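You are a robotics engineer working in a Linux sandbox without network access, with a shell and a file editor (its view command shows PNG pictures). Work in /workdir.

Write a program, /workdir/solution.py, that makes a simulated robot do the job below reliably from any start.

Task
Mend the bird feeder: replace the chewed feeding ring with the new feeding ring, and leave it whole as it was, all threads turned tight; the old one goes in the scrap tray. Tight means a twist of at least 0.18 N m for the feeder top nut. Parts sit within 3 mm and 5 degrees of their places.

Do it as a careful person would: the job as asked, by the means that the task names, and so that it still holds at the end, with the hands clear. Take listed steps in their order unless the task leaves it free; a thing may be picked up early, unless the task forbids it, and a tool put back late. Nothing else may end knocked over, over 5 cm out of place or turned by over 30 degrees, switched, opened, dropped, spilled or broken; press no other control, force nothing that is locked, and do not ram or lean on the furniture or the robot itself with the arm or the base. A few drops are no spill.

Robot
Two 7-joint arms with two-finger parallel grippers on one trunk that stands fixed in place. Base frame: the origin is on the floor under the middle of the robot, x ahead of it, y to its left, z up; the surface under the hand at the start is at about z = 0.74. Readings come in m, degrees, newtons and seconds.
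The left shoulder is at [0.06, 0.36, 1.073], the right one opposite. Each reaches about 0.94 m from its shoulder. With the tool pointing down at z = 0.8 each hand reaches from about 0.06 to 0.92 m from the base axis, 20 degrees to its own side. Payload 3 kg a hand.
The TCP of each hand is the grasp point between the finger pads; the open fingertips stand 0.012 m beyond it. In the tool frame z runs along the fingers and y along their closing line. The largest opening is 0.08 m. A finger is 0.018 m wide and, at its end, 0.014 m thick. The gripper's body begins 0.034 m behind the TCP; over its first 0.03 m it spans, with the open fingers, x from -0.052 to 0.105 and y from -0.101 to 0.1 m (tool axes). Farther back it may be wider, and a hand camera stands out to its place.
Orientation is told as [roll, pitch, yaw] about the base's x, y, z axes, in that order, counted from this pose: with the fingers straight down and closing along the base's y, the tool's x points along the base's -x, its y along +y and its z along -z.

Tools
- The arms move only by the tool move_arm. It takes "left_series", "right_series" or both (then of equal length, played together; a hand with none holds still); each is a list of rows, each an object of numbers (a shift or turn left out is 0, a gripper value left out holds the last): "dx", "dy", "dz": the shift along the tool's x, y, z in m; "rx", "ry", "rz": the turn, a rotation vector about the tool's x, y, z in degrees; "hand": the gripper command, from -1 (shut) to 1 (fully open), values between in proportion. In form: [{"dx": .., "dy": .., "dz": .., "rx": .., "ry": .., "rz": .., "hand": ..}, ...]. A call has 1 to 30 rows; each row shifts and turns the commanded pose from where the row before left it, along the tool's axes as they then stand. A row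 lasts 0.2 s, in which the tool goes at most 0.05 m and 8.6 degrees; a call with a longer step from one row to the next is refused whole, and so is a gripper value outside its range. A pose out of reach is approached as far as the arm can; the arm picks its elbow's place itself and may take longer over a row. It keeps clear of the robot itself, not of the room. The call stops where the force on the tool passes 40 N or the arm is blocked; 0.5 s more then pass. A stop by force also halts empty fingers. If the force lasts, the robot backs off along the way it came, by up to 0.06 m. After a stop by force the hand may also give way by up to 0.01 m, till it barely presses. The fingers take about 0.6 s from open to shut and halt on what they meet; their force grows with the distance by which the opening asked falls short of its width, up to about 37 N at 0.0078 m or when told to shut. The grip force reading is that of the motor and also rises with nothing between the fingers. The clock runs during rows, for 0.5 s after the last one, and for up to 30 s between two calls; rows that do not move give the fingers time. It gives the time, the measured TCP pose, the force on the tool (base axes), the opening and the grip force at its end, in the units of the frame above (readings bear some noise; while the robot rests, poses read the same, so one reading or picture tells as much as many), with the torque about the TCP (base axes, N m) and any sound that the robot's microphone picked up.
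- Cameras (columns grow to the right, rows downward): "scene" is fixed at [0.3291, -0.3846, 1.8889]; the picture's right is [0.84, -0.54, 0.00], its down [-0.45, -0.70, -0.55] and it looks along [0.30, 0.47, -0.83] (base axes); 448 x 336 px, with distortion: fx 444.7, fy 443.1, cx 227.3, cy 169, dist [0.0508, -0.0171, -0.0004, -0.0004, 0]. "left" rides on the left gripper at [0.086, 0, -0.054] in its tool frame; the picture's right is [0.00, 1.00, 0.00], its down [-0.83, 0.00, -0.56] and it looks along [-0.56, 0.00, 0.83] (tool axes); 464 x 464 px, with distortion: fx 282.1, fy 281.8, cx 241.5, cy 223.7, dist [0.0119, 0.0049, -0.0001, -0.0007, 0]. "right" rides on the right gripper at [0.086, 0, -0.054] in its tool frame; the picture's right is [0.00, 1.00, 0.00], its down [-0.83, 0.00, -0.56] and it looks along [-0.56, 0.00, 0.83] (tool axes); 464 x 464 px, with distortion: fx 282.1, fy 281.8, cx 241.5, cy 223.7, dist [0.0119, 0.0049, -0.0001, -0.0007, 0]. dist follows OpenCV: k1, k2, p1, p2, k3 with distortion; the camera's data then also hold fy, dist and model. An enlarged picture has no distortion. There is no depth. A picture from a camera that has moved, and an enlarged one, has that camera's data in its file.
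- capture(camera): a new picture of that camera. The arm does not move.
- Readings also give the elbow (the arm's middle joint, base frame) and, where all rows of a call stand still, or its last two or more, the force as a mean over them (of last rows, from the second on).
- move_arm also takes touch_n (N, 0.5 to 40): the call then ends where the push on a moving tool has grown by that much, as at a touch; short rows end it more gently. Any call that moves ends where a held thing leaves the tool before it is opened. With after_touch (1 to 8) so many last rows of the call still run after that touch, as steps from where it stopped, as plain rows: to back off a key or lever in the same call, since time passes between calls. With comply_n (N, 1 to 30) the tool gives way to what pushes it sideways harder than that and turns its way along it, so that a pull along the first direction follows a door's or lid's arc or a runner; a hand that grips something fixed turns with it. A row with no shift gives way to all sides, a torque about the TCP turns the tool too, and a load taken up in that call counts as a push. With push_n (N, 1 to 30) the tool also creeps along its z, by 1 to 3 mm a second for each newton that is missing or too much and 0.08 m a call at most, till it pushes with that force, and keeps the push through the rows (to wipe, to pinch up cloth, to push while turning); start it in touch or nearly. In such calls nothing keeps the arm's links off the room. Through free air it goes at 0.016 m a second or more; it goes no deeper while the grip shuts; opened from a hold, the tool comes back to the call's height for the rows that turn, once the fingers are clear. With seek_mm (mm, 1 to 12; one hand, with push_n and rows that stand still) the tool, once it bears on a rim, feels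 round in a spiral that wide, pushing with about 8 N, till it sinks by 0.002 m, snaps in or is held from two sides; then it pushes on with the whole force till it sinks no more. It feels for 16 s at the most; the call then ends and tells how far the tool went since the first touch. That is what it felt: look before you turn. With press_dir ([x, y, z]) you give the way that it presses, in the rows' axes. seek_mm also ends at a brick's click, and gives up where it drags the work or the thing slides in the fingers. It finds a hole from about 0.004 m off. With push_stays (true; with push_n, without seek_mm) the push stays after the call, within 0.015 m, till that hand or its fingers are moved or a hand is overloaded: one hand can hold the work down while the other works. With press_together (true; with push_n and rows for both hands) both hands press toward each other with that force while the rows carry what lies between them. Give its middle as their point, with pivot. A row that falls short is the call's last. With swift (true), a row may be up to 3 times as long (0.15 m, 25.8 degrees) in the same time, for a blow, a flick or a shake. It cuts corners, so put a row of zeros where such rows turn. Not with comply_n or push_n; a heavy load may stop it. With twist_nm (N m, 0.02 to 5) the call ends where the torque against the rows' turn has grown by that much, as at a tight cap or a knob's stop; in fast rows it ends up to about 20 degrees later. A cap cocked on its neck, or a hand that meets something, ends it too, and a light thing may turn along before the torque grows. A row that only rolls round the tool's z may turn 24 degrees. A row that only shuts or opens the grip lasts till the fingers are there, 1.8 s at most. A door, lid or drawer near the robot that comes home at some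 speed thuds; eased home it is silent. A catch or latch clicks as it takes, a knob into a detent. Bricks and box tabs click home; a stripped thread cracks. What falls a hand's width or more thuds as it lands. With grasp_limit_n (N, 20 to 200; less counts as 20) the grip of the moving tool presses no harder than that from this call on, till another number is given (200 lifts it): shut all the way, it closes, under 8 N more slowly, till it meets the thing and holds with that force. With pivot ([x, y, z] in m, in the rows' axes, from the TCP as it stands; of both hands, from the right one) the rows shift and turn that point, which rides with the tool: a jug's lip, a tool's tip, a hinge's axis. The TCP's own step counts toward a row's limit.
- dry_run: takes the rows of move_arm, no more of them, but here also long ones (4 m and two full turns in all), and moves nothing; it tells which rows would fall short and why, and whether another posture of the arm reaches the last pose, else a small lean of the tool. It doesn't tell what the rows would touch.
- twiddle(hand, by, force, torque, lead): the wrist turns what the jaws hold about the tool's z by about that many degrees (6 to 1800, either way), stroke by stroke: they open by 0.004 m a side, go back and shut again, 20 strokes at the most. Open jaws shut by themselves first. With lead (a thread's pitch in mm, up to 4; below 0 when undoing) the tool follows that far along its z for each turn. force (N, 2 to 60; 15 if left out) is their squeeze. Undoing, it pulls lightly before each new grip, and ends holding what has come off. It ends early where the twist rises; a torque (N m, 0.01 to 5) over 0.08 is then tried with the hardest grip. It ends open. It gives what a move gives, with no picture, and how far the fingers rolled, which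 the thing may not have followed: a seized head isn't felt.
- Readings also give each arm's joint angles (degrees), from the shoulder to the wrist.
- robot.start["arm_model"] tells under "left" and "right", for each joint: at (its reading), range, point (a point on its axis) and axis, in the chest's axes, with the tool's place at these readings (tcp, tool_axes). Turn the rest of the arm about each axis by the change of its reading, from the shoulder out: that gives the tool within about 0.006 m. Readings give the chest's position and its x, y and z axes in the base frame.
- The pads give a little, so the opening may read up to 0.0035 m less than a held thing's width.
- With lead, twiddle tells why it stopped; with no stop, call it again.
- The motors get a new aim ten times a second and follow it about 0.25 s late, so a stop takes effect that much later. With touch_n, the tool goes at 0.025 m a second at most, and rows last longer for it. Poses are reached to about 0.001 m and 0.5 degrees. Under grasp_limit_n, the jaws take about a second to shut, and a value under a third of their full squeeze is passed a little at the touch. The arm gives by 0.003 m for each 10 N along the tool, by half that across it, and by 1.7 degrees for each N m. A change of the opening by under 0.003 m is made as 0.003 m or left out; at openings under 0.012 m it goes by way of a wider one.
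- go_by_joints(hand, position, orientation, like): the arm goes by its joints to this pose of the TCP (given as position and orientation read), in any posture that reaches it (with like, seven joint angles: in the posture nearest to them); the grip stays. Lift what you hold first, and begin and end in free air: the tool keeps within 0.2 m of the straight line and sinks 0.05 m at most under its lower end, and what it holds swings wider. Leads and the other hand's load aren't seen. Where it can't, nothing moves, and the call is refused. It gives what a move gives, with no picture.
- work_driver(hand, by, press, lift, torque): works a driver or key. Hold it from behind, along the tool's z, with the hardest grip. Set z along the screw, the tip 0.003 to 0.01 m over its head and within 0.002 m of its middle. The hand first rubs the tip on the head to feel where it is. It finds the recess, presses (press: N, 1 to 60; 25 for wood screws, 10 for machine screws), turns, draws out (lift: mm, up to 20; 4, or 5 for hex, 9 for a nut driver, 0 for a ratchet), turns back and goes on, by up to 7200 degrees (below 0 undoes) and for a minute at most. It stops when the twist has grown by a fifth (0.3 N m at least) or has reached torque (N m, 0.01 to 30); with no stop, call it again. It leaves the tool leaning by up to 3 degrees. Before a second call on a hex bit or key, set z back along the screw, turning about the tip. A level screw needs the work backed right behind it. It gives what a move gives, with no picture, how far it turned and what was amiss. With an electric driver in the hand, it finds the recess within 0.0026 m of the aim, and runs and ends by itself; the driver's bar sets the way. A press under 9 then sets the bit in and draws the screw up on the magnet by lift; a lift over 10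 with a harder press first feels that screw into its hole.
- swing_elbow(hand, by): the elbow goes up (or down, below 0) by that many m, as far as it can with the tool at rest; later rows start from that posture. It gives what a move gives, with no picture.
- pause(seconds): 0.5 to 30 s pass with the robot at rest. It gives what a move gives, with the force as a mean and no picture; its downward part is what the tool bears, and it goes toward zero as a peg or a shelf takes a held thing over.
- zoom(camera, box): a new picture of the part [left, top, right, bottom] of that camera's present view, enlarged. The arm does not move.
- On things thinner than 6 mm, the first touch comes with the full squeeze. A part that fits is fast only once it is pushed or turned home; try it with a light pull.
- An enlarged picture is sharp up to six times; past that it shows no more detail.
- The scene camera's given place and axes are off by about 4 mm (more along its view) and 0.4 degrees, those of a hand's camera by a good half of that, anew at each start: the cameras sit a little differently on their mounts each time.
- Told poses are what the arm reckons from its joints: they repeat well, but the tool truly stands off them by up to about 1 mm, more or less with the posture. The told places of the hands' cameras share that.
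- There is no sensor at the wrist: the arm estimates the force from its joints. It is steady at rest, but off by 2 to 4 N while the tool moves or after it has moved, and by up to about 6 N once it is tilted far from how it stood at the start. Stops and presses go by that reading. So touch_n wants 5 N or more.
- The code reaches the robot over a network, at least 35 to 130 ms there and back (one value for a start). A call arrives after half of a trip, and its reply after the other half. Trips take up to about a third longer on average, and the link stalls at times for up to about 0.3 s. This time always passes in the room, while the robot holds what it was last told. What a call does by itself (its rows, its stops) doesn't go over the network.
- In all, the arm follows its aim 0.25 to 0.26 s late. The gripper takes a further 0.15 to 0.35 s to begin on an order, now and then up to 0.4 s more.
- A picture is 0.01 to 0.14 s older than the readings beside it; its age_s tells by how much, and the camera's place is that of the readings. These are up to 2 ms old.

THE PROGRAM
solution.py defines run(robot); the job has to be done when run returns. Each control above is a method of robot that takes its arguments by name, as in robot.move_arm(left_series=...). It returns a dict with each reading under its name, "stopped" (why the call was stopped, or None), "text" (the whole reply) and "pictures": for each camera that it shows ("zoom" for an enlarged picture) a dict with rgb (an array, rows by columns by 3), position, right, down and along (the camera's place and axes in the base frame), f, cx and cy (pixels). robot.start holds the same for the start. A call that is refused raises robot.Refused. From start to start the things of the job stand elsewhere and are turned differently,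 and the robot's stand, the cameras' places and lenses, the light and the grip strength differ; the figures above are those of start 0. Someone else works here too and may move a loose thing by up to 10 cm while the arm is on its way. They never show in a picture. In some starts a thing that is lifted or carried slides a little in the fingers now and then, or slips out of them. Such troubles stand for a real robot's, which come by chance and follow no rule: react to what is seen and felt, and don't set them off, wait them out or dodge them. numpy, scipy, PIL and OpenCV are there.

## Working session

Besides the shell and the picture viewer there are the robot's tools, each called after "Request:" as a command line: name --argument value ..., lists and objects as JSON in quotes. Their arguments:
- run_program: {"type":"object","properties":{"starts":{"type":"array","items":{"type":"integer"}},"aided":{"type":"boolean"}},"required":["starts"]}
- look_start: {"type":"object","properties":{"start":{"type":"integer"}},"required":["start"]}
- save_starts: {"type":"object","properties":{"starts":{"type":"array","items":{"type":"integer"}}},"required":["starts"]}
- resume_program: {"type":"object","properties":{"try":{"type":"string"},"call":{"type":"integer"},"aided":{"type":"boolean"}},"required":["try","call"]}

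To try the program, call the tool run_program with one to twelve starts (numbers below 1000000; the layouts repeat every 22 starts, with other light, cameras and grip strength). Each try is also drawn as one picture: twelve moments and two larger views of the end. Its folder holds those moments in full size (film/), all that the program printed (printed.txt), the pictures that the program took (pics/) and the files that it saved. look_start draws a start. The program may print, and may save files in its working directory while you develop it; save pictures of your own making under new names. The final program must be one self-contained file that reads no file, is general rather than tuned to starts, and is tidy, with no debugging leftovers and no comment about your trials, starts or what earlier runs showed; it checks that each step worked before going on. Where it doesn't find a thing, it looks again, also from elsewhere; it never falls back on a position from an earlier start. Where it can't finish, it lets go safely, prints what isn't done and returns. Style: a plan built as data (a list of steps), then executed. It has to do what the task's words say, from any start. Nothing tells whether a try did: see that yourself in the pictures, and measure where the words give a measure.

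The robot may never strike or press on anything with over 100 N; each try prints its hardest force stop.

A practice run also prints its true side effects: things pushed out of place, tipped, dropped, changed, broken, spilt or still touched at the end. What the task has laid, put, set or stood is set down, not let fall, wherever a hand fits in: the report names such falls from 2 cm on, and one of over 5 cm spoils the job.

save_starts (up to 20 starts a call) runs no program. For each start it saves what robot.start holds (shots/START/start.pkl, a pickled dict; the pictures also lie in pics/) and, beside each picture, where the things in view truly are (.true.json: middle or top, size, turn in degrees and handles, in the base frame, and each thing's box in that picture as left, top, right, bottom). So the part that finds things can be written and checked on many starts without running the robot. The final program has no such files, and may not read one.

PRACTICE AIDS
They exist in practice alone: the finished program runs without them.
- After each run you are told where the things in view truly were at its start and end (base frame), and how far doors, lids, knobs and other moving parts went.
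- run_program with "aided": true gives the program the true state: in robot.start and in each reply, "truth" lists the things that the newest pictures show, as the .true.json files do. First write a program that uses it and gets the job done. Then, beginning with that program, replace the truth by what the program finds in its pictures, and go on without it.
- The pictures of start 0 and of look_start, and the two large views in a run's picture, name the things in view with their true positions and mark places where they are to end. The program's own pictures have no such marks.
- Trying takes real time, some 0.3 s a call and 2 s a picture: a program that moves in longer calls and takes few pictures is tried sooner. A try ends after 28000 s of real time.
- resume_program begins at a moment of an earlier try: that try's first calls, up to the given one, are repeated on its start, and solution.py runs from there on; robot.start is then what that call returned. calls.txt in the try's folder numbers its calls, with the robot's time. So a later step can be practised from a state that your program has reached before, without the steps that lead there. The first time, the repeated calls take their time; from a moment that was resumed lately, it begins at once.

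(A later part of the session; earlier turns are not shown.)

```bash
cd /workdir/dev; wc -l src/*.py; cat build.sh; cat src/10_head.py src/40_arms.py
```

```text
   92 src/10_head.py
  138 src/20_shapes.py
  283 src/30_vision.py
   75 src/35_table.py
  276 src/40_arms.py
   54 src/45_grips.py
  412 src/50_bench.py
  569 src/60_job.py
 1899 total
#!/bin/bash
# build.sh dev [extra.py] | final
cd /workdir/dev
if [ "$1" = final ]; then cat src/*.py | grep -v "^ *NOTE(" > ../solution.py; else shift; cat src/*.py dbg.py "$@" > ../solution.py; fi
python -m py_compile ../solution.py
"""Mend the bird feeder: strip it, swap the feeding ring, build it up again and tighten the nut."""
import contextlib
import copy
import functools
import itertools
from collections import namedtuple
from operator import itemgetter

import cv2
import numpy as np
from scipy.ndimage import gaussian_filter1d
from scipy.spatial.transform import Rotation

UP = np.array([0.0, 0.0, 1.0])
CIRCLE = np.arange(12) * np.pi / 6
FINGERS_DOWN = np.diag([-1.0, 1.0, -1.0])
first = itemgetter(0)


class Trouble(Exception):
    """A step did not work out."""


class OutOfReach(Trouble):
    """An arm stayed short of where it was sent."""


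# ---------------------------------------------------------------- geometry

class Pose(namedtuple('Pose', 'p R')):
    """A rigid frame: its origin and its axes (as columns)."""

    def out(self, points):
        return np.asarray(points) @ self.R.T + self.p

    def into(self, points):
        return (np.asarray(points) - self.p) @ self.R

    def carry(self, other):
        return Pose(self.out(other.p), self.R @ other.R)

    def inverse(self):
        return Pose(-self.p @ self.R, self.R.T)

    def shifted(self, by):
        return Pose(self.p + by, self.R)

    @property
    def axis(self):
        return self.R[:, 2]

    @property
    def lean(self):
        return angle(self.axis, UP)


def spin(vector):
    return Rotation.from_rotvec(vector).as_matrix()


def upright(x, y, z):
    return Pose(np.array([x, y, z], float), np.eye(3))


def unit(v):
    return v / (np.linalg.norm(v, axis=-1, keepdims=True) + 1e-12)


def angle(a, b):
    """Between two unit vectors, in degrees."""
    return np.degrees(np.arccos(np.clip(a @ b, -1, 1)))


def around(radius, height, angles):
    return np.stack(np.broadcast_arrays(radius * np.cos(angles), radius * np.sin(angles), height), -1)


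def lattice(*axes):
    return np.stack(np.meshgrid(*axes, indexing='ij'), -1).reshape(-1, len(axes))


def longest_run(values, test):
    return max((list(run) for good, run in itertools.groupby(values, test) if good), key=len, default=[])


def disc(radius, step):
    """Level offsets within a radius."""
    line = np.arange(-round(radius / step), round(radius / step) + 1) * step
    points = lattice(line, line, [0.0])
    return points[np.linalg.norm(points, axis=1) <= radius + 1e-9]


# ---------------------------------------------------------------- arms and hands

def tool_axes(yaw, tilt=0.0):
    """Fingers down, then tilted with the camera going up, then turned about the vertical (degrees)."""
    return spin(UP * np.radians(yaw)) @ spin([0, np.radians(tilt), 0]) @ FINGERS_DOWN


def yaw_of(R, near):
    return near + (np.degrees(np.arctan2(-R[0, 1], R[1, 1])) - near + 180) % 360 - 180


class Stance(namedtuple('Stance', 'pose yaw')):
    """A pose of the tool, and its yaw counted through whole turns of the wrist."""

    def shifted(self, by):
        return Stance(self.pose.shifted(by), self.yaw)

    @property
    def standoff(self):
        """From where the open hand looks at a part and comes in to this stance."""
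        return self.shifted(UP * 0.06 - self.pose.axis * [0.035, 0.035, 0])

    def toward(self, goal, share):
        """Part of the way to another stance. The wrist turns before it tilts, and rises before it turns back."""
        a, b = (spin(-UP * np.radians(s.yaw)) @ s.pose.R for s in (self, goal))
        eased = share ** 2 if b[2, 2] > a[2, 2] else 1 - (1 - share) ** 2
        yaw = self.yaw + share * (goal.yaw - self.yaw)
        R = spin(UP * np.radians(yaw)) @ a @ spin(eased * Rotation.from_matrix(a.T @ b).as_rotvec())
        return Stance(Pose(self.pose.p + share * (goal.pose.p - self.pose.p), R), yaw)


def plain(x, y, z, yaw=0.0, tilt=0.0):
    return Stance(Pose(np.array([x, y, z], float), tool_axes(yaw, tilt)), yaw)


class Grip(namedtuple('Grip', 'tilt held width')):
    """A way to hold a part: the tool's tilt, the part's pose in the tool's axes, and the width held."""

    @staticmethod
    def standing(tilt, height, back, width):
        """With the tool's point that high over an upright part's foot, and that far behind its axis."""
        return Grip(tilt, Pose(np.array([back, 0, height]), tool_axes(0, tilt)).inverse(), width)

    def misfit(self, part, yaw):
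        """The turn (a rotation vector) that the tool at that yaw needs to match the lean of the part."""
        axis = tool_axes(yaw, self.tilt) @ self.held.axis
        return unit(np.cross(axis, part.axis) + 1e-9) * angle(axis, part.axis)

    def stance(self, part, yaw):
        """The tool's stance when it holds the part at that pose."""
        R = spin(np.radians(self.misfit(part, yaw))) @ tool_axes(yaw, self.tilt)
        return Stance(Pose(part.p - R @ self.held.p, R), yaw_of(R, yaw))

    def like(self, other):
        return angle(self.held.axis, other.held.axis) < 12 and np.linalg.norm(self.held.p - other.held.p) < 0.008


def box(xs, ys, zs):
    points = lattice(*(np.linspace(lo, hi, int((hi - lo) / 0.02) + 2) for lo, hi in (xs, ys, zs)))
    return points[np.any((points == points.min(0)) | (points == points.max(0)), axis=1)]


PALM = np.vstack([box((-0.021, 0.021), (-0.102, 0.102), (-0.107, -0.036)),
                  box((-0.052, -0.028), (-0.02, 0.02), (-0.085, -0.049)),
                  box((0.072, 0.109), (-0.013, 0.013), (-0.087, -0.053)),
                  *(around(0.048, z, CIRCLE) for z in np.arange(-0.11, -0.25, -0.03))])
WRIST = np.vstack([around(0.12, z, CIRCLE) for z in (-0.21, -0.3)])
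BALL = unit(box((-0.01, 0.015), (-0.01, 0.015), (-0.01, 0.015)) - 0.0025)


def hand_points(opening):
    finger = np.vstack([box((-0.009, 0.009), (0, 0.014), (-0.008, 0.012)),
                        box((-0.011, 0.011), (0.008, 0.027), (-0.036, -0.025))]) + [0, opening / 2, 0]
    return np.vstack([PALM, finger, finger * [1, -1, 1]])


class Arm:
    """The arm's joint model, to tell what it can reach."""

    def __init__(self, start, name):
        model = start['arm_model'][name]
        chest = Pose(np.array(start['chest position']), np.array(start['chest axes']).T)
        self.zero = np.radians(model['at'])
        self.low, self.high = np.radians(model['range']).T
        self.points, self.axes = chest.out(model['point']), unit(np.array(model['axis']) @ chest.R.T)
        self.tool = chest.carry(Pose(np.array(model['tcp']), Rotation.from_matrix(model['tool_axes']).as_matrix().T))
        self.home = Stance(self.tool, yaw_of(self.tool.R, 0))

    def forward(self, angles):
        frame, points, axes = upright(0, 0, 0), [], []
        for point, axis, R in zip(self.points, self.axes, spin(self.axes * (angles - self.zero)[:, None])):
            points.append(frame.out(point)), axes.append(frame.R @ axis)
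            frame = frame.carry(Pose(point - R @ point, R))
        return frame.carry(self.tool), np.array(points), np.array(axes)

    def may_reach(self, point):
        """A quick test that a point on the table lies comfortably within the arm's range."""
        return 0.38 < np.linalg.norm((point - self.points[0])[:2]) < 0.73

    def reach(self, stance):
        """(Least room to a joint limit in degrees, points on the wrist and forearm), or None if out of reach."""
        angles, middle, half = self.zero, (self.low + self.high) / 2, (self.high - self.low) / 2
        for k in range(1, 33):
            goal = self.home.toward(stance, min(1, k / 16)).pose
            tool, points, axes = self.forward(angles)
            error = np.r_[goal.p - tool.p, 0.3 * Rotation.from_matrix(goal.R @ tool.R.T).as_rotvec()]
            jacobian = np.vstack([np.cross(axes, tool.p - points).T, 0.3 * axes.T])
            inverse = jacobian.T @ np.linalg.inv(jacobian @ jacobian.T + 3e-4 * np.eye(6))
            ease = (np.eye(7) - inverse @ jacobian) @ (-0.3 * ((angles - middle) / half) ** 5) * (k < 26)
            angles = np.clip(angles + np.clip(inverse @ error + ease, -0.5, 0.5), self.low, self.high)
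        if np.linalg.norm(error) > 0.001:
            return None
        room = np.degrees(np.minimum(angles - self.low, self.high - angles).min())
        forearm = points[4] + np.array([0, 0.25, 0.5])[:, None] * (points[3] - points[4])
        centres = np.vstack([forearm, points[4] + 0.06 * axes[5], points[4] - 0.06 * axes[5]])
        return room, (centres[:, None] + 0.065 * BALL).reshape(-1, 3)


class Hand:
    """One hand: its moves, its camera and what it holds."""

    def __init__(self, robot, name):
        self.robot, self.name, self.side = robot, name, 1 if name == 'left' else -1
        self.arm = Arm(robot.start, name)
        self.part = self.grip = self.lost = self.mount_error = None
        self.balance = 1.0
        self.aim = self.arm.home
        self.read(robot.start)
        self.aim = self.stance
        self.lens = robot.start['pictures'][name]
        self.mount = self.pose.inverse().carry(camera_pose(self.lens))

    def read(self, reply):
        R = Rotation.from_euler('xyz', reply[self.name + '_orientation'], degrees=True).as_matrix() @ FINGERS_DOWN
        self.pose = Pose(np.array(reply[self.name + '_position']), R)
        self.stance = Stance(self.pose, yaw_of(R, self.aim.yaw))
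        self.opening = reply[self.name + '_gripper_width']
        self.force = np.array(reply[self.name + '_contact_force'])
        self.torque = np.array(reply[self.name + '_wrist_torque'])
        self.joints = np.array(reply[self.name + '_joint angles'])

    @property
    def load(self):
        """The pose of the part that the hand holds."""
        return self.pose.carry(self.grip.held)

    @property
    def wound(self):
        """Whether the shoulder has wound itself up toward the ends of its joints."""
        return np.abs(self.joints[[0, 2]]).max() > 115

    def points(self):
        """Points on the hand and on what it holds, in the tool's axes."""
        load = [self.grip.held.out(SHAPES[self.part].skin(0.015))] if self.part else []
        return np.vstack([hand_points(self.opening), *load])

    def play(self, rows, end, **options):
        """Run rows that lead to a stance. True if a touch or a twist, as asked for, ended them early."""
        start, roll = self.stance.yaw, self.joints[6]
        reply = self.robot.move_arm(**{self.name + '_series': rows}, **options)
        stopped, self.aim = reply['stopped'] or '', end
        self.read(reply)
        if stopped:
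            self.stance = Stance(self.pose, yaw_of(self.pose.R, start + self.joints[6] - roll))
        NOTE('move', self, reply, options)
        askew = np.degrees(Rotation.from_matrix(end.pose.R.T @ self.pose.R).magnitude())
        short = np.linalg.norm(end.pose.p - self.pose.p)
        if stopped or short > 0.002 or askew > 1.5:
            self.aim = self.stance
        if self.part and ('left the tool' in stopped or self.opening < 0.6 * self.grip.width):
            self.lost, self.part = (self.part, self.load), None
            raise Trouble(f'the {self.lost[0]} slipped out of the fingers')
        if stopped and not options:
            raise Trouble(f'the {self.name} arm was stopped: {stopped}')
        if not stopped and 'push_n' not in options and (short > 0.015 or askew > 10):
            raise OutOfReach(f'the {self.name} arm does not reach')
        return bool(stopped)

    def go(self, *stances, step=0.04, turn=8.0, **options):
        """Move through stances in steps of that size (m, degrees). True if stopped by a touch or a twist."""
        way = [self.aim]
        for goal in stances:
            start, count = way[-1], 1
            while True:
                leg = [start.toward(goal, k / count) for k in range(count + 1)]
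                moves = [self.row(a, b) for a, b in zip(leg, leg[1:])]
                excess = max(max(np.linalg.norm(m[:3]) / step, np.linalg.norm(m[3:]) / turn) for m in moves)
                excess = max(excess, abs(goal.yaw - start.yaw) / count / turn)
                if excess <= 1.001:
                    break
                count = max(count + 1, int(count * excess))
            way += leg[1:]
        way.append(way[-1])
        for index in range(0, len(way) - 1, 30):
            part = way[index:index + 31]
            rows = [dict(zip(('dx', 'dy', 'dz', 'rx', 'ry', 'rz'), self.row(a, b).tolist()))
                    for a, b in zip(part, part[1:])]
            if self.play(rows, part[-1], **options):
                return True
        return False

    @staticmethod
    def row(a, b):
        move = a.pose.inverse().carry(b.pose)
        return np.r_[move.p, Rotation.from_matrix(move.R).as_rotvec(degrees=True)]

    def corrected(self, goal):
        """The stance to aim for so that the tool, which lags its aim a little, comes to the goal."""
        return Stance(Pose(goal.pose.p + self.aim.pose.p - self.pose.p,
                           self.aim.pose.R @ self.pose.R.T @ goal.pose.R), goal.yaw)

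    def settle(self, goal, within):
        """Come to a stance closely, from just above, since the joints stick in very small moves."""
        self.go(goal, step=0.02)
        for _ in range(4):
            miss = goal.pose.p - self.pose.p
            askew = np.degrees(Rotation.from_matrix(goal.pose.R.T @ self.pose.R).magnitude())
            if np.linalg.norm(miss[:2]) <= within and abs(miss[2]) < 0.0015 and askew < 0.7:
                return
            aim = self.corrected(goal)
            self.go(aim.shifted(UP * 0.006), aim, step=0.003)
        if np.linalg.norm(goal.pose.p - self.pose.p) > 0.004:
            raise OutOfReach(f'the {self.name} arm does not reach')

    def unwind(self, stance):
        """Swing, high in the free, to a stance in the arm's plain posture."""
        turns = Rotation.from_matrix(stance.pose.R @ FINGERS_DOWN).as_euler('xyz', degrees=True)
        like = [0, -30, 0, 150, 0, 60, float(np.clip(stance.yaw, -90, 90))]
        reply = self.robot.go_by_joints(hand=self.name, position=stance.pose.p.tolist(), orientation=turns.tolist(),
                                        like=like)
        self.aim = stance
        self.read(reply)
        self.aim = self.stance
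        NOTE('unwound', self.name, self.joints)

    def roll_to(self, yaw, rise=0.0, turn=22.0, **options):
        """Turn about the fingers' own axis, rising along it meanwhile."""
        by = yaw - self.aim.yaw
        count = int(abs(by) / turn) + 1
        rows = [{'rz': -by / count, 'dz': -rise / count}] * count
        end = self.aim.pose.carry(Pose(-UP * rise, spin(-UP * np.radians(by))))
        return self.play(rows, Stance(end, yaw), **options)

    def feel_in(self, direction):
        """Press the part, which bears on a rim, that way and feel round for the opening."""
        self.play([{}] * 3, self.aim, push_n=7, seek_mm=3, press_dir=(direction @ self.pose.R).tolist())
        self.aim = self.stance

    def wait(self, seconds):
        self.read(self.robot.pause(seconds=seconds))

    def open(self, width=0.08):
        self.part = None
        self.play([{'hand': float(min(1, width / 0.04 - 1))}], self.aim)

    def shut(self, part, grip):
        """Close the fingers gently on a part, then grip it firmly."""
        self.play([{'hand': grip.width / 0.04 - 1}, {'hand': -1}], self.aim)
        if abs(self.opening - grip.width) > 0.004:
            raise Trouble(f'the fingers did not get the {part}')
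        self.part, self.grip = part, grip

    def look(self, points=None):
        """A picture of the hand's camera, enlarged on the points if there are any."""
        if points is None:
            picture = self.robot.capture(camera=self.name)['pictures'][self.name]
        else:
            size = np.array(self.lens['rgb'].shape[1::-1])
            pixels = project(self.lens, self.pose.carry(self.mount).into(points))
            half = np.clip(np.ptp(pixels, axis=0).max() / 2 + 10, size.min() / 12, size.min() / 2)
            centre = np.clip((pixels.min(0) + pixels.max(0)) / 2, half, size - half)
            frame = [int(v) for v in (*(centre - half), *(centre + half))]
            picture = self.robot.zoom(camera=self.name, box=frame)['pictures']['zoom']
        return View(picture, self.mount_error, self.pose, self.opening, self.balance)
```

```bash
cd /workdir/dev; cat src/50_bench.py
```

```text
# ---------------------------------------------------------------- the bench: what is where

LOOKOUTS = [(0.42, 0.42), (0.62, 0.40), (0.60, 0.14), (0.42, 0.16)]
REST = (0.36, 0.46)
# From where a part is seen all round: yaws to choose from, tilt, height over the part's middle.
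SIDES = [((-100, -130, -70), 0, 0.135), ((-10, -35, 15), 0, 0.095), ((75, 50, 95), 0, 0.095),
         ((110, 90, 70), 50, 0.125)]
# How far a guess may be off, as `fit` takes it.
STANDING, FALLEN = (0.01, 0.003, 1.5, 10), (0.01, 0.005, 8, 8)
CLOSE_UP, IN_HAND = (0.003, 0.002, 1.0, 3), (0.003, 0.003, 2.5, 1)
LOOKALIKE = {'dish': 'tray', 'tray': 'dish', 'old ring': 'new ring', 'new ring': 'old ring'}

Approach = namedtuple('Approach', 'merit hand grip stance')
Ground = namedtuple('Ground', 'floor rim')


class Bench:
    """Finds the things, keeps track of them, and plans where hands and parts have room."""

    def __init__(self, robot):
        self.robot = robot
        self.mishaps = (Trouble, robot.Refused, ValueError)   # the last: a picture with nothing to measure in it
        self.hands = [Hand(robot, 'left'), Hand(robot, 'right')]
        self.level, self.table, self.overviews = 0.74, None, []
        self.stack = ['dish', 'rod', 'old ring', 'tube', 'collar', 'roof', 'nut']
        self.at = {}
        self.ports = {'old ring': 0, 'new ring': 0}   # which way they faced when the ring was last seen on the dish

    # -- what is known

    def things(self, without=()):
        poses = {**self.at, **{hand.part: hand.load for hand in self.hands if hand.part}}
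        return [(SHAPES[name], pose) for name, pose in poses.items() if name not in without]

    def seat(self, name):
        dish = self.at['dish']
        return Pose(dish.out(UP * SEAT[name]), dish.R)

    def middle(self, name, pose=None):
        return (pose or self.at[name]).out(UP * SHAPES[name].height / 2)

    def off_axis(self, point):
        """How far a point is from the feeder's axis."""
        return np.linalg.norm(self.at['dish'].into(point)[:2])

    def ground(self, name, point):
        """The heights of what a loose part at a point lies on (dish, tray or table), and of the rim over that."""
        for vessel, floor in (('dish', SEAT['rod']), ('tray', Tray.floor)):
            if name in GRIPS and vessel in self.at and np.linalg.norm((point - self.at[vessel].p)[:2]) < 0.06:
                return Ground(self.level + floor, SHAPES[vessel].height - floor)
        return Ground(self.level, 0.0)

    def members(self, name):
        return list(self.stack) if name == 'dish' else [name]

    def group(self, name):
        if name != 'dish':
            return [(SHAPES[name], 0.0)]
        shown = [n for n in self.stack if n in ('dish', 'rod') or n in self.stack[-2:]]
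        return [(SHAPES[n], self.at['dish'].into(self.at[n].p)[2] if n in self.at else SEAT[n]) for n in shown]

    def note(self, name, pose):
        """Record where a thing was seen; the dish takes its stack along. Gives how far it is from the record."""
        if pose.lean < 0.8:
            pose = Pose(pose.p, spin(UP * np.arctan2(pose.R[1, 0], pose.R[0, 0])))
        old = self.at.get(name)
        if name == 'dish':
            for n in self.stack[1:]:
                self.at[n] = pose.carry(old.inverse().carry(self.at[n]) if old else upright(0, 0, SEAT[n]))
        self.at[name] = pose
        return np.linalg.norm(pose.p - old.p) if old else np.inf

    # -- looking

    def lookout(self, hand, x, y, rise=0.0):
        self.travel(hand, plain(x, y * hand.side, self.level + 0.32 + rise))
        return hand.look()

    def scene(self):
        return View(self.robot.capture(camera='scene')['pictures']['scene'])

    def guesses(self, name, points, lean=180):
        """The poses, up to a lean, that a thing may have on the table under one of the points."""
        rests = [rest for rest in SHAPES[name].rests() if rest.lean <= lean + 1]
        return [rest.shifted([*point[:2], self.ground(name, point).floor]) for point in points for rest in rests]

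    def spot_in(self, view, name, lean=180):
        """Look for a thing anywhere on the table. Gives (how clearly it shows, its pose), or None."""
        shape, group, others = SHAPES[name], self.group(name), self.things(self.members(name))
        spots, known = self.table.spots(2), self.things([*self.members(name), 'dish', 'tray'])
        if name in self.at:
            spots = likely_spots(view, shape, spots[self.table.distance(spots) > 0], known) + [self.middle(name)]
        else:
            spots = likely_spots(view, shape, spots, [])
        poses = [locate(view, group, self.guesses(name, spots, 0 if shape.clear else lean), others, 0.05, STANDING)]
        if shape.clear:   # on its side it is easily matched by the grain of the wood, so only the best spots count
            poses += [locate(view, group, self.guesses(name, [spot]), others, 0.02, STANDING) for spot in spots[:2]]
        if name in GRIPS and name in self.at:
            poses.append(locate(view, group, [self.seat(name)], others, 0.006, STANDING))
        poses = [pose for pose in poses if pose and not self.mistaken(name, pose)]
        return max(((agreement(view, group, pose, others)[0], pose) for pose in poses), key=first, default=None)

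    def mistaken(self, name, pose):
        """Whether a sighting lies on another thing that could pass for this one."""
        loose = [other for other in GRIPS if other != name and other not in self.stack]
        return any(np.linalg.norm((self.middle(name, pose) - self.middle(other))[:2]) < 1.2 * SHAPES[other].radius
                   for other in (loose if SHAPES[name].clear else [LOOKALIKE.get(name)]) if other in self.at)

    def support(self, name, pose, sightings):
        """How clearly the sightings, taken together, show a thing at that place."""
        apart = [np.linalg.norm(self.middle(name, other) - self.middle(name, pose)) for _, other in sightings]
        return sum((clarity - 0.2) * max(0, 1 - (d / 0.03) ** 2) for (clarity, _), d in zip(sightings, apart))

    def look_round(self):
        """Add the views from all the lookouts to the overviews; each round looks from higher up."""
        rise = 0.004 * len(self.overviews)
        for hand in self.hands:
            hand.go(hand.stance.shifted(UP * max(0, self.level + 0.3 - hand.pose.p[2])))
        for hand in self.hands[::-1]:
            self.clear_for(hand)
            views = [self.lookout(hand, x, y, rise) for x, y in LOOKOUTS]
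            hand.balance = wood_balance(views, self.level)
            for view in views:
                view.balance = hand.balance
            self.overviews += views
        self.rest(self.hands[0])

    def survey(self):
        """Find the feeder, the new ring and the tray, and map the table."""
        self.look_round()
        self.table, self.at, views = Table(self.level, self.overviews, []), {}, [*self.overviews, self.scene()]
        for name in ('dish', 'new ring', 'tray'):
            for lean in (0, 180):
                sightings = [s for s in (self.spot_in(view, name, lean) for view in views) if s]
                if any(self.support(name, pose, sightings) > 0.7 for _, pose in sightings):
                    break
            else:
                if not sightings or len(views) < 20:   # a faint sighting counts only after more rounds
                    raise Trouble(f'the {name} does not show clearly')
            self.note(name, max(sightings, key=lambda s: self.support(name, s[1], sightings))[1])
            NOTE('found', self, name, len(sightings), round(self.support(name, self.at[name], sightings), 2))
        self.table, self.overviews = Table(self.level, self.overviews, self.things()), []
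        NOTE('map', self)
        self.hands.sort(key=lambda h: -h.side * (self.at['dish'].p[1] + self.at['new ring'].p[1]))

    def search(self, hand, name):
        """Find a thing that is not where it was. Clear sightings are followed up at once, faint ones at the end."""
        last, faint = self.at[name], []
        for view in self.views_for(hand, self.middle(name)):
            sighting = self.spot_in(view, name)
            NOTE('sighted', self, name, sighting)
            if sighting:
                clarity, pose = sighting
                faint.append((clarity - max(0, np.linalg.norm((pose.p - last.p)[:2]) - 0.15), pose))
                if self.support(name, pose, faint) > 0.4 and self.confirm(hand, name, faint.pop()[1]):
                    return
        if not any(self.confirm(hand, name, pose) for _, pose in sorted(faint, key=first, reverse=True)[:3]):
            raise Trouble(f'the {name} is nowhere to be seen')

    def confirm(self, hand, name, pose):
        """Go and see whether a thing is at a pose, and if so, record it."""
        last = self.at[name]
        self.note(name, pose)
        if name in GRIPS:
            found = any(self.examine(h, name) for h in self.hands if not h.part)
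        else:
            for stance in self.viewpoints(hand, pose.p, 0.26)[:1]:
                self.clear_for(hand)
                self.travel(hand, stance)
            found = self.close_up(hand, name, 0.02) is not None
        if not found:
            self.note(name, last)
        return found

    def views_for(self, hand, point):
        """Ever more views: from here, from over the point, from the lookouts, and from the scene camera."""
        yield hand.look()
        for stance in self.viewpoints(hand, point, 0.26)[::4][:2]:
            self.clear_for(hand)
            self.travel(hand, stance)
            yield hand.look()
        for other in sorted(self.hands, key=lambda h: -h.side * point[1]):
            if not other.part:
                for x, y in sorted(LOOKOUTS, key=lambda s: np.hypot(point[0] - s[0], point[1] - s[1] * other.side)):
                    self.clear_for(other)
                    yield self.lookout(other, x, y)
            self.rest(other)
        yield self.scene()

    def viewpoints(self, hand, point, height):
        """Stances at a height over the table from which the camera looks down on a point, the handiest first."""
        tilt = hand.grip.tilt if hand.part else 0
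        yaws = sorted(self.yaws(hand, tilt)[::2], key=lambda yaw: abs(yaw - hand.aim.yaw))
        stances = [plain(*point[:2], self.level + height, yaw, tilt) for yaw in yaws]
        stances = [s.shifted(s.pose.R[:, 0] * [-0.03, -0.03, 0]) for s in stances]
        return [s for s in stances if self.can_stand(hand, s)]

    def close_up(self, hand, name, radius=0.008):
        """Measure a thing where it is thought to be. Gives how far off it was, or None if it is not there."""
        guess, group = self.at[name], self.group(name)
        view = hand.look(np.vstack([pose.out(shape.skin(0.01)) for shape, pose in placed(group, guess)]))
        pose = locate(view, group, [guess], self.things(self.members(name)), radius, CLOSE_UP)
        NOTE('seen', self, name, pose)
        if not pose:
            return None
        moved = self.note(name, pose)
        if name in self.ports and name in self.stack:
            self.ports[name] = port_bearing(view, pose.p, self.things())
            NOTE('ports', name, self.ports[name])
        return moved

    def inspect(self, hand):
        """Measure how the part sits in the fingers. Gives its pose."""
        name = hand.part
        view = hand.look(np.vstack([hand.load.out(SHAPES[name].skin(0.01)) - UP * sag for sag in (0, 0.005)]))
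        for sags, tilts in (((-0.002, 0, 0.002, 0.005), (0,)), (np.arange(-0.006, 0.02, 0.003), range(-24, 25, 8))):
            guesses = [hand.pose.carry(Pose(np.zeros(3), spin([0, np.radians(tilt), 0]))).carry(hand.grip.held)
                       .shifted(-UP * sag) for sag in sags for tilt in tilts]
            pose = locate(view, self.group(name), guesses, self.things([name]), 0.004, IN_HAND)
            NOTE('held', self, hand, pose)
            if pose:
                hand.grip = hand.grip._replace(held=hand.pose.inverse().carry(pose))
                return pose
        raise Trouble(f'the {name} does not show between the fingers')

    def views_round(self, hand, name):
        """Close views of a part from several sides; none if the hand cannot get to enough of them."""
        middle, stances = self.middle(name), []
        inward = unit((hand.arm.points[0] - middle) * [1, 1, 0])
        for yaws, tilt, height in SIDES:
            choice = [plain(*middle + UP * (height + rise) + inward * back, yaw * hand.side, tilt)
                      for back, rise, yaw in itertools.product((0, 0.05, 0.1), (0, 0.06), yaws)]
            choice = (s.shifted(s.pose.axis * [-0.08, -0.08, 0]) for s in choice)
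            stances += itertools.islice((s for s in choice if self.can_stand(hand, s)), 1)
        if len(stances) < 3:
            return []
        self.clear_for(hand)
        views = []
        for stance in stances:
            with contextlib.suppress(OutOfReach):
                self.travel(hand, stance)
            views.append(hand.look(middle + around(SHAPES[name].size + 0.02, 0.0, CIRCLE)))
        return views

    def examine(self, hand, name):
        """Measure a part from several sides. False if it is not there.

        The first time, this also tells how the hand's camera really sits on its mount.
        """
        shape, group, others = SHAPES[name], self.group(name), self.things([name])
        mounted, on_rod = name in self.stack, self.off_axis(self.middle(name)) < 0.02
        if on_rod and not mounted:
            self.at[name] = self.seat(name)
        views, slack = self.views_round(hand, name), STANDING if mounted else FALLEN
        guesses = [self.at[name].shifted(UP * lift) for lift in (-0.008, -0.004, 0, 0.004, 0.008)]
        guesses += [] if on_rod else self.guesses(name, [self.middle(name)])
        seen = [p for p in (locate(view, group, guesses, others, 0.025, slack) for view in views) if p]
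        if len(seen) < 2:
            return False
        middle, results = np.median([self.middle(name, p) for p in seen], axis=0), []
        leans = [p.R for p in seen] + [p.R * [1, -1, -1] for p in seen if max(shape.leans) > 150 and not on_rod]
        for k, R in enumerate(leans):
            if any(angle(R[:, 2], other[:, 2]) < 10 for other in leans[:k]):
                continue
            pose, trial = Pose(middle - R[:, 2] * shape.height / 2, R), [copy.copy(view) for view in views]
            for reach in np.minimum((0.01, 0.005, 0.002), shape.radius / 3):
                pose, error = fit(trial, group, pose, others, slack, reach, not hand.mount_error)
            clarities = np.sort([agreement(view, group, pose, others)[0] for view in trial])
            afloat = 0 if on_rod else abs(pose.out(shape.corners())[:, 2].min() - self.ground(name, middle).floor)
            results.append((clarities.mean() - 20 * max(0, afloat - 0.002), clarities, pose, error))
        _, clarities, pose, error = max(results, key=first)
        NOTE('examined', self, name, hand, results, pose, error, views)
        if clarities[-3] < 0.4:
            return False
        hand.mount_error = error
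        if mounted:
            self.note('dish', pose.carry(self.at[name].inverse()).carry(self.at['dish']))
        else:
            self.note(name, pose)
            self.stack += [name] * bool(on_rod)
        return True

    def measure_feeder(self):
        if not self.examine(self.hands[0], 'roof'):
            self.search(self.hands[0], 'dish')
            raise Trouble('the feeder is not where it was')
        dish = self.at['dish']
        self.level = self.table.level = dish.p[2] - SHAPES['dish'].resting(dish.lean).p[2]

    # -- room to move

    def gap(self, points, without=()):
        """How near points come to the known things. Hands come and go from above, so the room under one is taken."""
        return min([0.06] + [shape.distance(pose.into(np.maximum(points, [-9, -9, pose.p[2]]))).min()
                             for shape, pose in self.things(without)
                             if np.linalg.norm(points[:, :2] - pose.p[:2], axis=1).min() < shape.radius + 0.1])

    def clearance(self, points, without=()):
        return min(self.gap(points, without), self.table.distance(points).min())

    def rest(self, hand):
        yaw, tilt = (110 * hand.side, hand.grip.tilt) if hand.part and hand.grip.tilt > 45 else (0, 0)
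        stance = plain(REST[0], REST[1] * hand.side, self.level + 0.33, yaw, tilt)
        try:
            if np.linalg.norm(hand.pose.p - stance.pose.p) > 0.03:
                self.travel(hand, stance)
        except OutOfReach:
            if not hand.wound or hand.pose.p[2] < self.level + 0.2:
                raise
        if hand.wound:
            hand.unwind(stance)

    def clear_for(self, hand):
        """Draw the other hand back, and this one too if its arm has to unwind."""
        for other in self.hands:
            if other is not hand or other.wound:
                self.rest(other)

    def travel(self, hand, goal):
        """Go to a stance, over the known things on the way and round the unknown ones."""
        points = hand.points()
        for detour in (0, 0.04, 0.08, 0.12):
            route = [hand.aim, *[hand.aim.toward(goal, 0.5).shifted([-detour, 0, 0])] * (detour > 0), goal]
            poses = [a.toward(b, k / 14).pose for a, b in zip(route, route[1:]) for k in range(15)]
            room = [self.table.distance(pose.out(points)).min() if self.table else 1 for pose in poses]
            if min(room) > min(0.025, room[0], room[-1]) - 0.006:
                break
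        way = np.vstack([pose.out(np.vstack([points, WRIST])) - UP * pose.p[2] for pose in poses])
        height = max(min(hand.aim.pose.p[2], goal.pose.p[2]), self.level + 0.02 - way[:, 2].min())
        while height < self.level + 0.3 and self.gap(way + UP * height, [hand.part]) < 0.025:
            height += 0.01
        route = [s.shifted(UP * max(0, height - s.pose.p[2])) for s in route] + [goal]
        hand.go(*(b for a, b in zip([hand.aim, *route], route) if np.abs(hand.row(a, b)).max() > 1e-6),
                step=0.035 if hand.part else 0.045)

    def yaws(self, hand, tilt):
        return np.arange(80, 150, 10) * hand.side if tilt > 45 else np.arange(-180, 100, 15)

    def in_reach(self, hand, stance, above):
        """Whether the arm gets to a stance with room for its wrist, and to a height above it."""
        reach = hand.arm.reach(stance)
        return bool(reach and reach[0] > 8 and reach[1][:, 2].min() > self.level + 0.015
                    and self.clearance(reach[1], [hand.part]) > 0.005 and hand.arm.reach(stance.shifted(UP * above)))

    def can_stand(self, hand, stance):
        """Whether the hand, with what it holds, can stand there in the free."""
        return (self.clearance(stance.pose.out(hand.points()), [hand.part]) > 0.015
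                and self.in_reach(hand, stance, max(0.02, self.level + 0.26 - stance.pose.p[2])))

    def approach(self, hands, grip, pose, without, room, holding=False, also=None):
        """The best way for one of the hands to have a part at a pose in that grip (and pass a test), or None."""
        ways = self.approaches(hands, grip, pose, without, room, holding)
        return next((way for way in ways if not also or also(way.stance.yaw)), None)

    def approaches(self, hands, grip, pose, without, room, holding=False):
        """All the ways to have a part at a pose in that grip, the best first."""
        points, options = hand_points(grip.width + 0.014 if holding else 0.08), []
        for rank, hand in enumerate(hands):
            for yaw in self.yaws(hand, grip.tilt):
                misfit = np.linalg.norm(grip.misfit(pose, yaw))
                if misfit > 35:
                    continue
                stance = grip.stance(pose, yaw)
                gap = min(self.clearance(s.pose.out(points), without) for s in (stance, stance.standoff))
                # A part that stays on its side is laid askew, so that it can be taken again from either end.
                liked = 110 * hand.side if grip.tilt > 45 else 45 if hand.part and hand.load.lean > 70 else 0
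                if gap >= room and (holding or stance.pose.out(points)[:, 2].min() > self.level - 0.0005):
                    merit = min(gap, 0.03) - 0.0001 * abs(yaw - liked) - 0.0005 * misfit - 0.02 * rank
                    options.append(Approach(merit, hand, grip, stance))
        for option in sorted(options, key=lambda o: -o.merit):
            above = max(0.1, self.level + 0.24 - option.stance.pose.p[2])
            if self.in_reach(option.hand, option.stance, above):
                yield option

    def lanes(self, name):
        """The room that hand and wrist will need to hold the rings and the tube from the side, as points."""
        hand, lanes = self.hands[0], [np.array([[0, 0, 9.0]])]
        needs = [('new ring', self.seat('new ring'), self.stack)] * ('new ring' not in self.stack)
        needs += [(n, self.at[n], [n]) for n in ('new ring', 'tube') if n != name and n not in self.stack]
        for part, pose, without in needs:
            way = self.approach([hand], GRIPS[part], pose, [*without, name], 0.003)
            if way:
                lanes += [s.pose.out(hand_points(0.08)) for s in (way.stance, way.stance.standoff)]
                lanes.append(hand.arm.reach(way.stance)[1])
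        return np.vstack(lanes)

    def parking(self, hand, near, takers, avoid=()):
        """A free spot near a point for the hand's part, where one of the takers (hand, grip) can have it later."""
        name = hand.part
        shape, lanes, spots = SHAPES[name], self.lanes(name), self.table.spots(4)
        short, grip = landing(name, hand.grip)
        room = self.table.room(spots)
        for thing, pose in self.things([name]):
            room = np.minimum(room, np.linalg.norm((spots - pose.p)[:, :2], axis=1) - thing.radius)
        for spot in avoid:
            room = np.minimum(room, np.linalg.norm(spots - spot, axis=1) - 0.03)
        room -= shape.radius if short < 45 else shape.size + 0.01
        cost = np.linalg.norm((spots - near)[:, :2], axis=1) - 2 * np.minimum(room, 0.06)
        if 90 in shape.leans:   # it would roll if it fell, so it is kept well away from the table's edge
            cost -= 2 * np.minimum(self.table.room(spots), 0.22)
        demands = [(0.025, lanes), (0.012, lanes), (0.012, lanes[:1])]
        for (margin, keep_clear), (taker, next_grip) in itertools.product(demands, takers):
            for spot in spots[room > margin][np.argsort(cost[room > margin])]:
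                pose = upright(*spot)
                if (hand.arm.may_reach(spot) and taker.arm.may_reach(spot)
                        and shape.distance(pose.into(keep_clear)).min() > margin
                        and self.approach([hand], grip, pose, [name], margin, holding=True)
                        and self.approach([taker], next_grip, pose, [name], margin)):
                    return pose
        raise Trouble(f'there is no free spot for the {name}')
```

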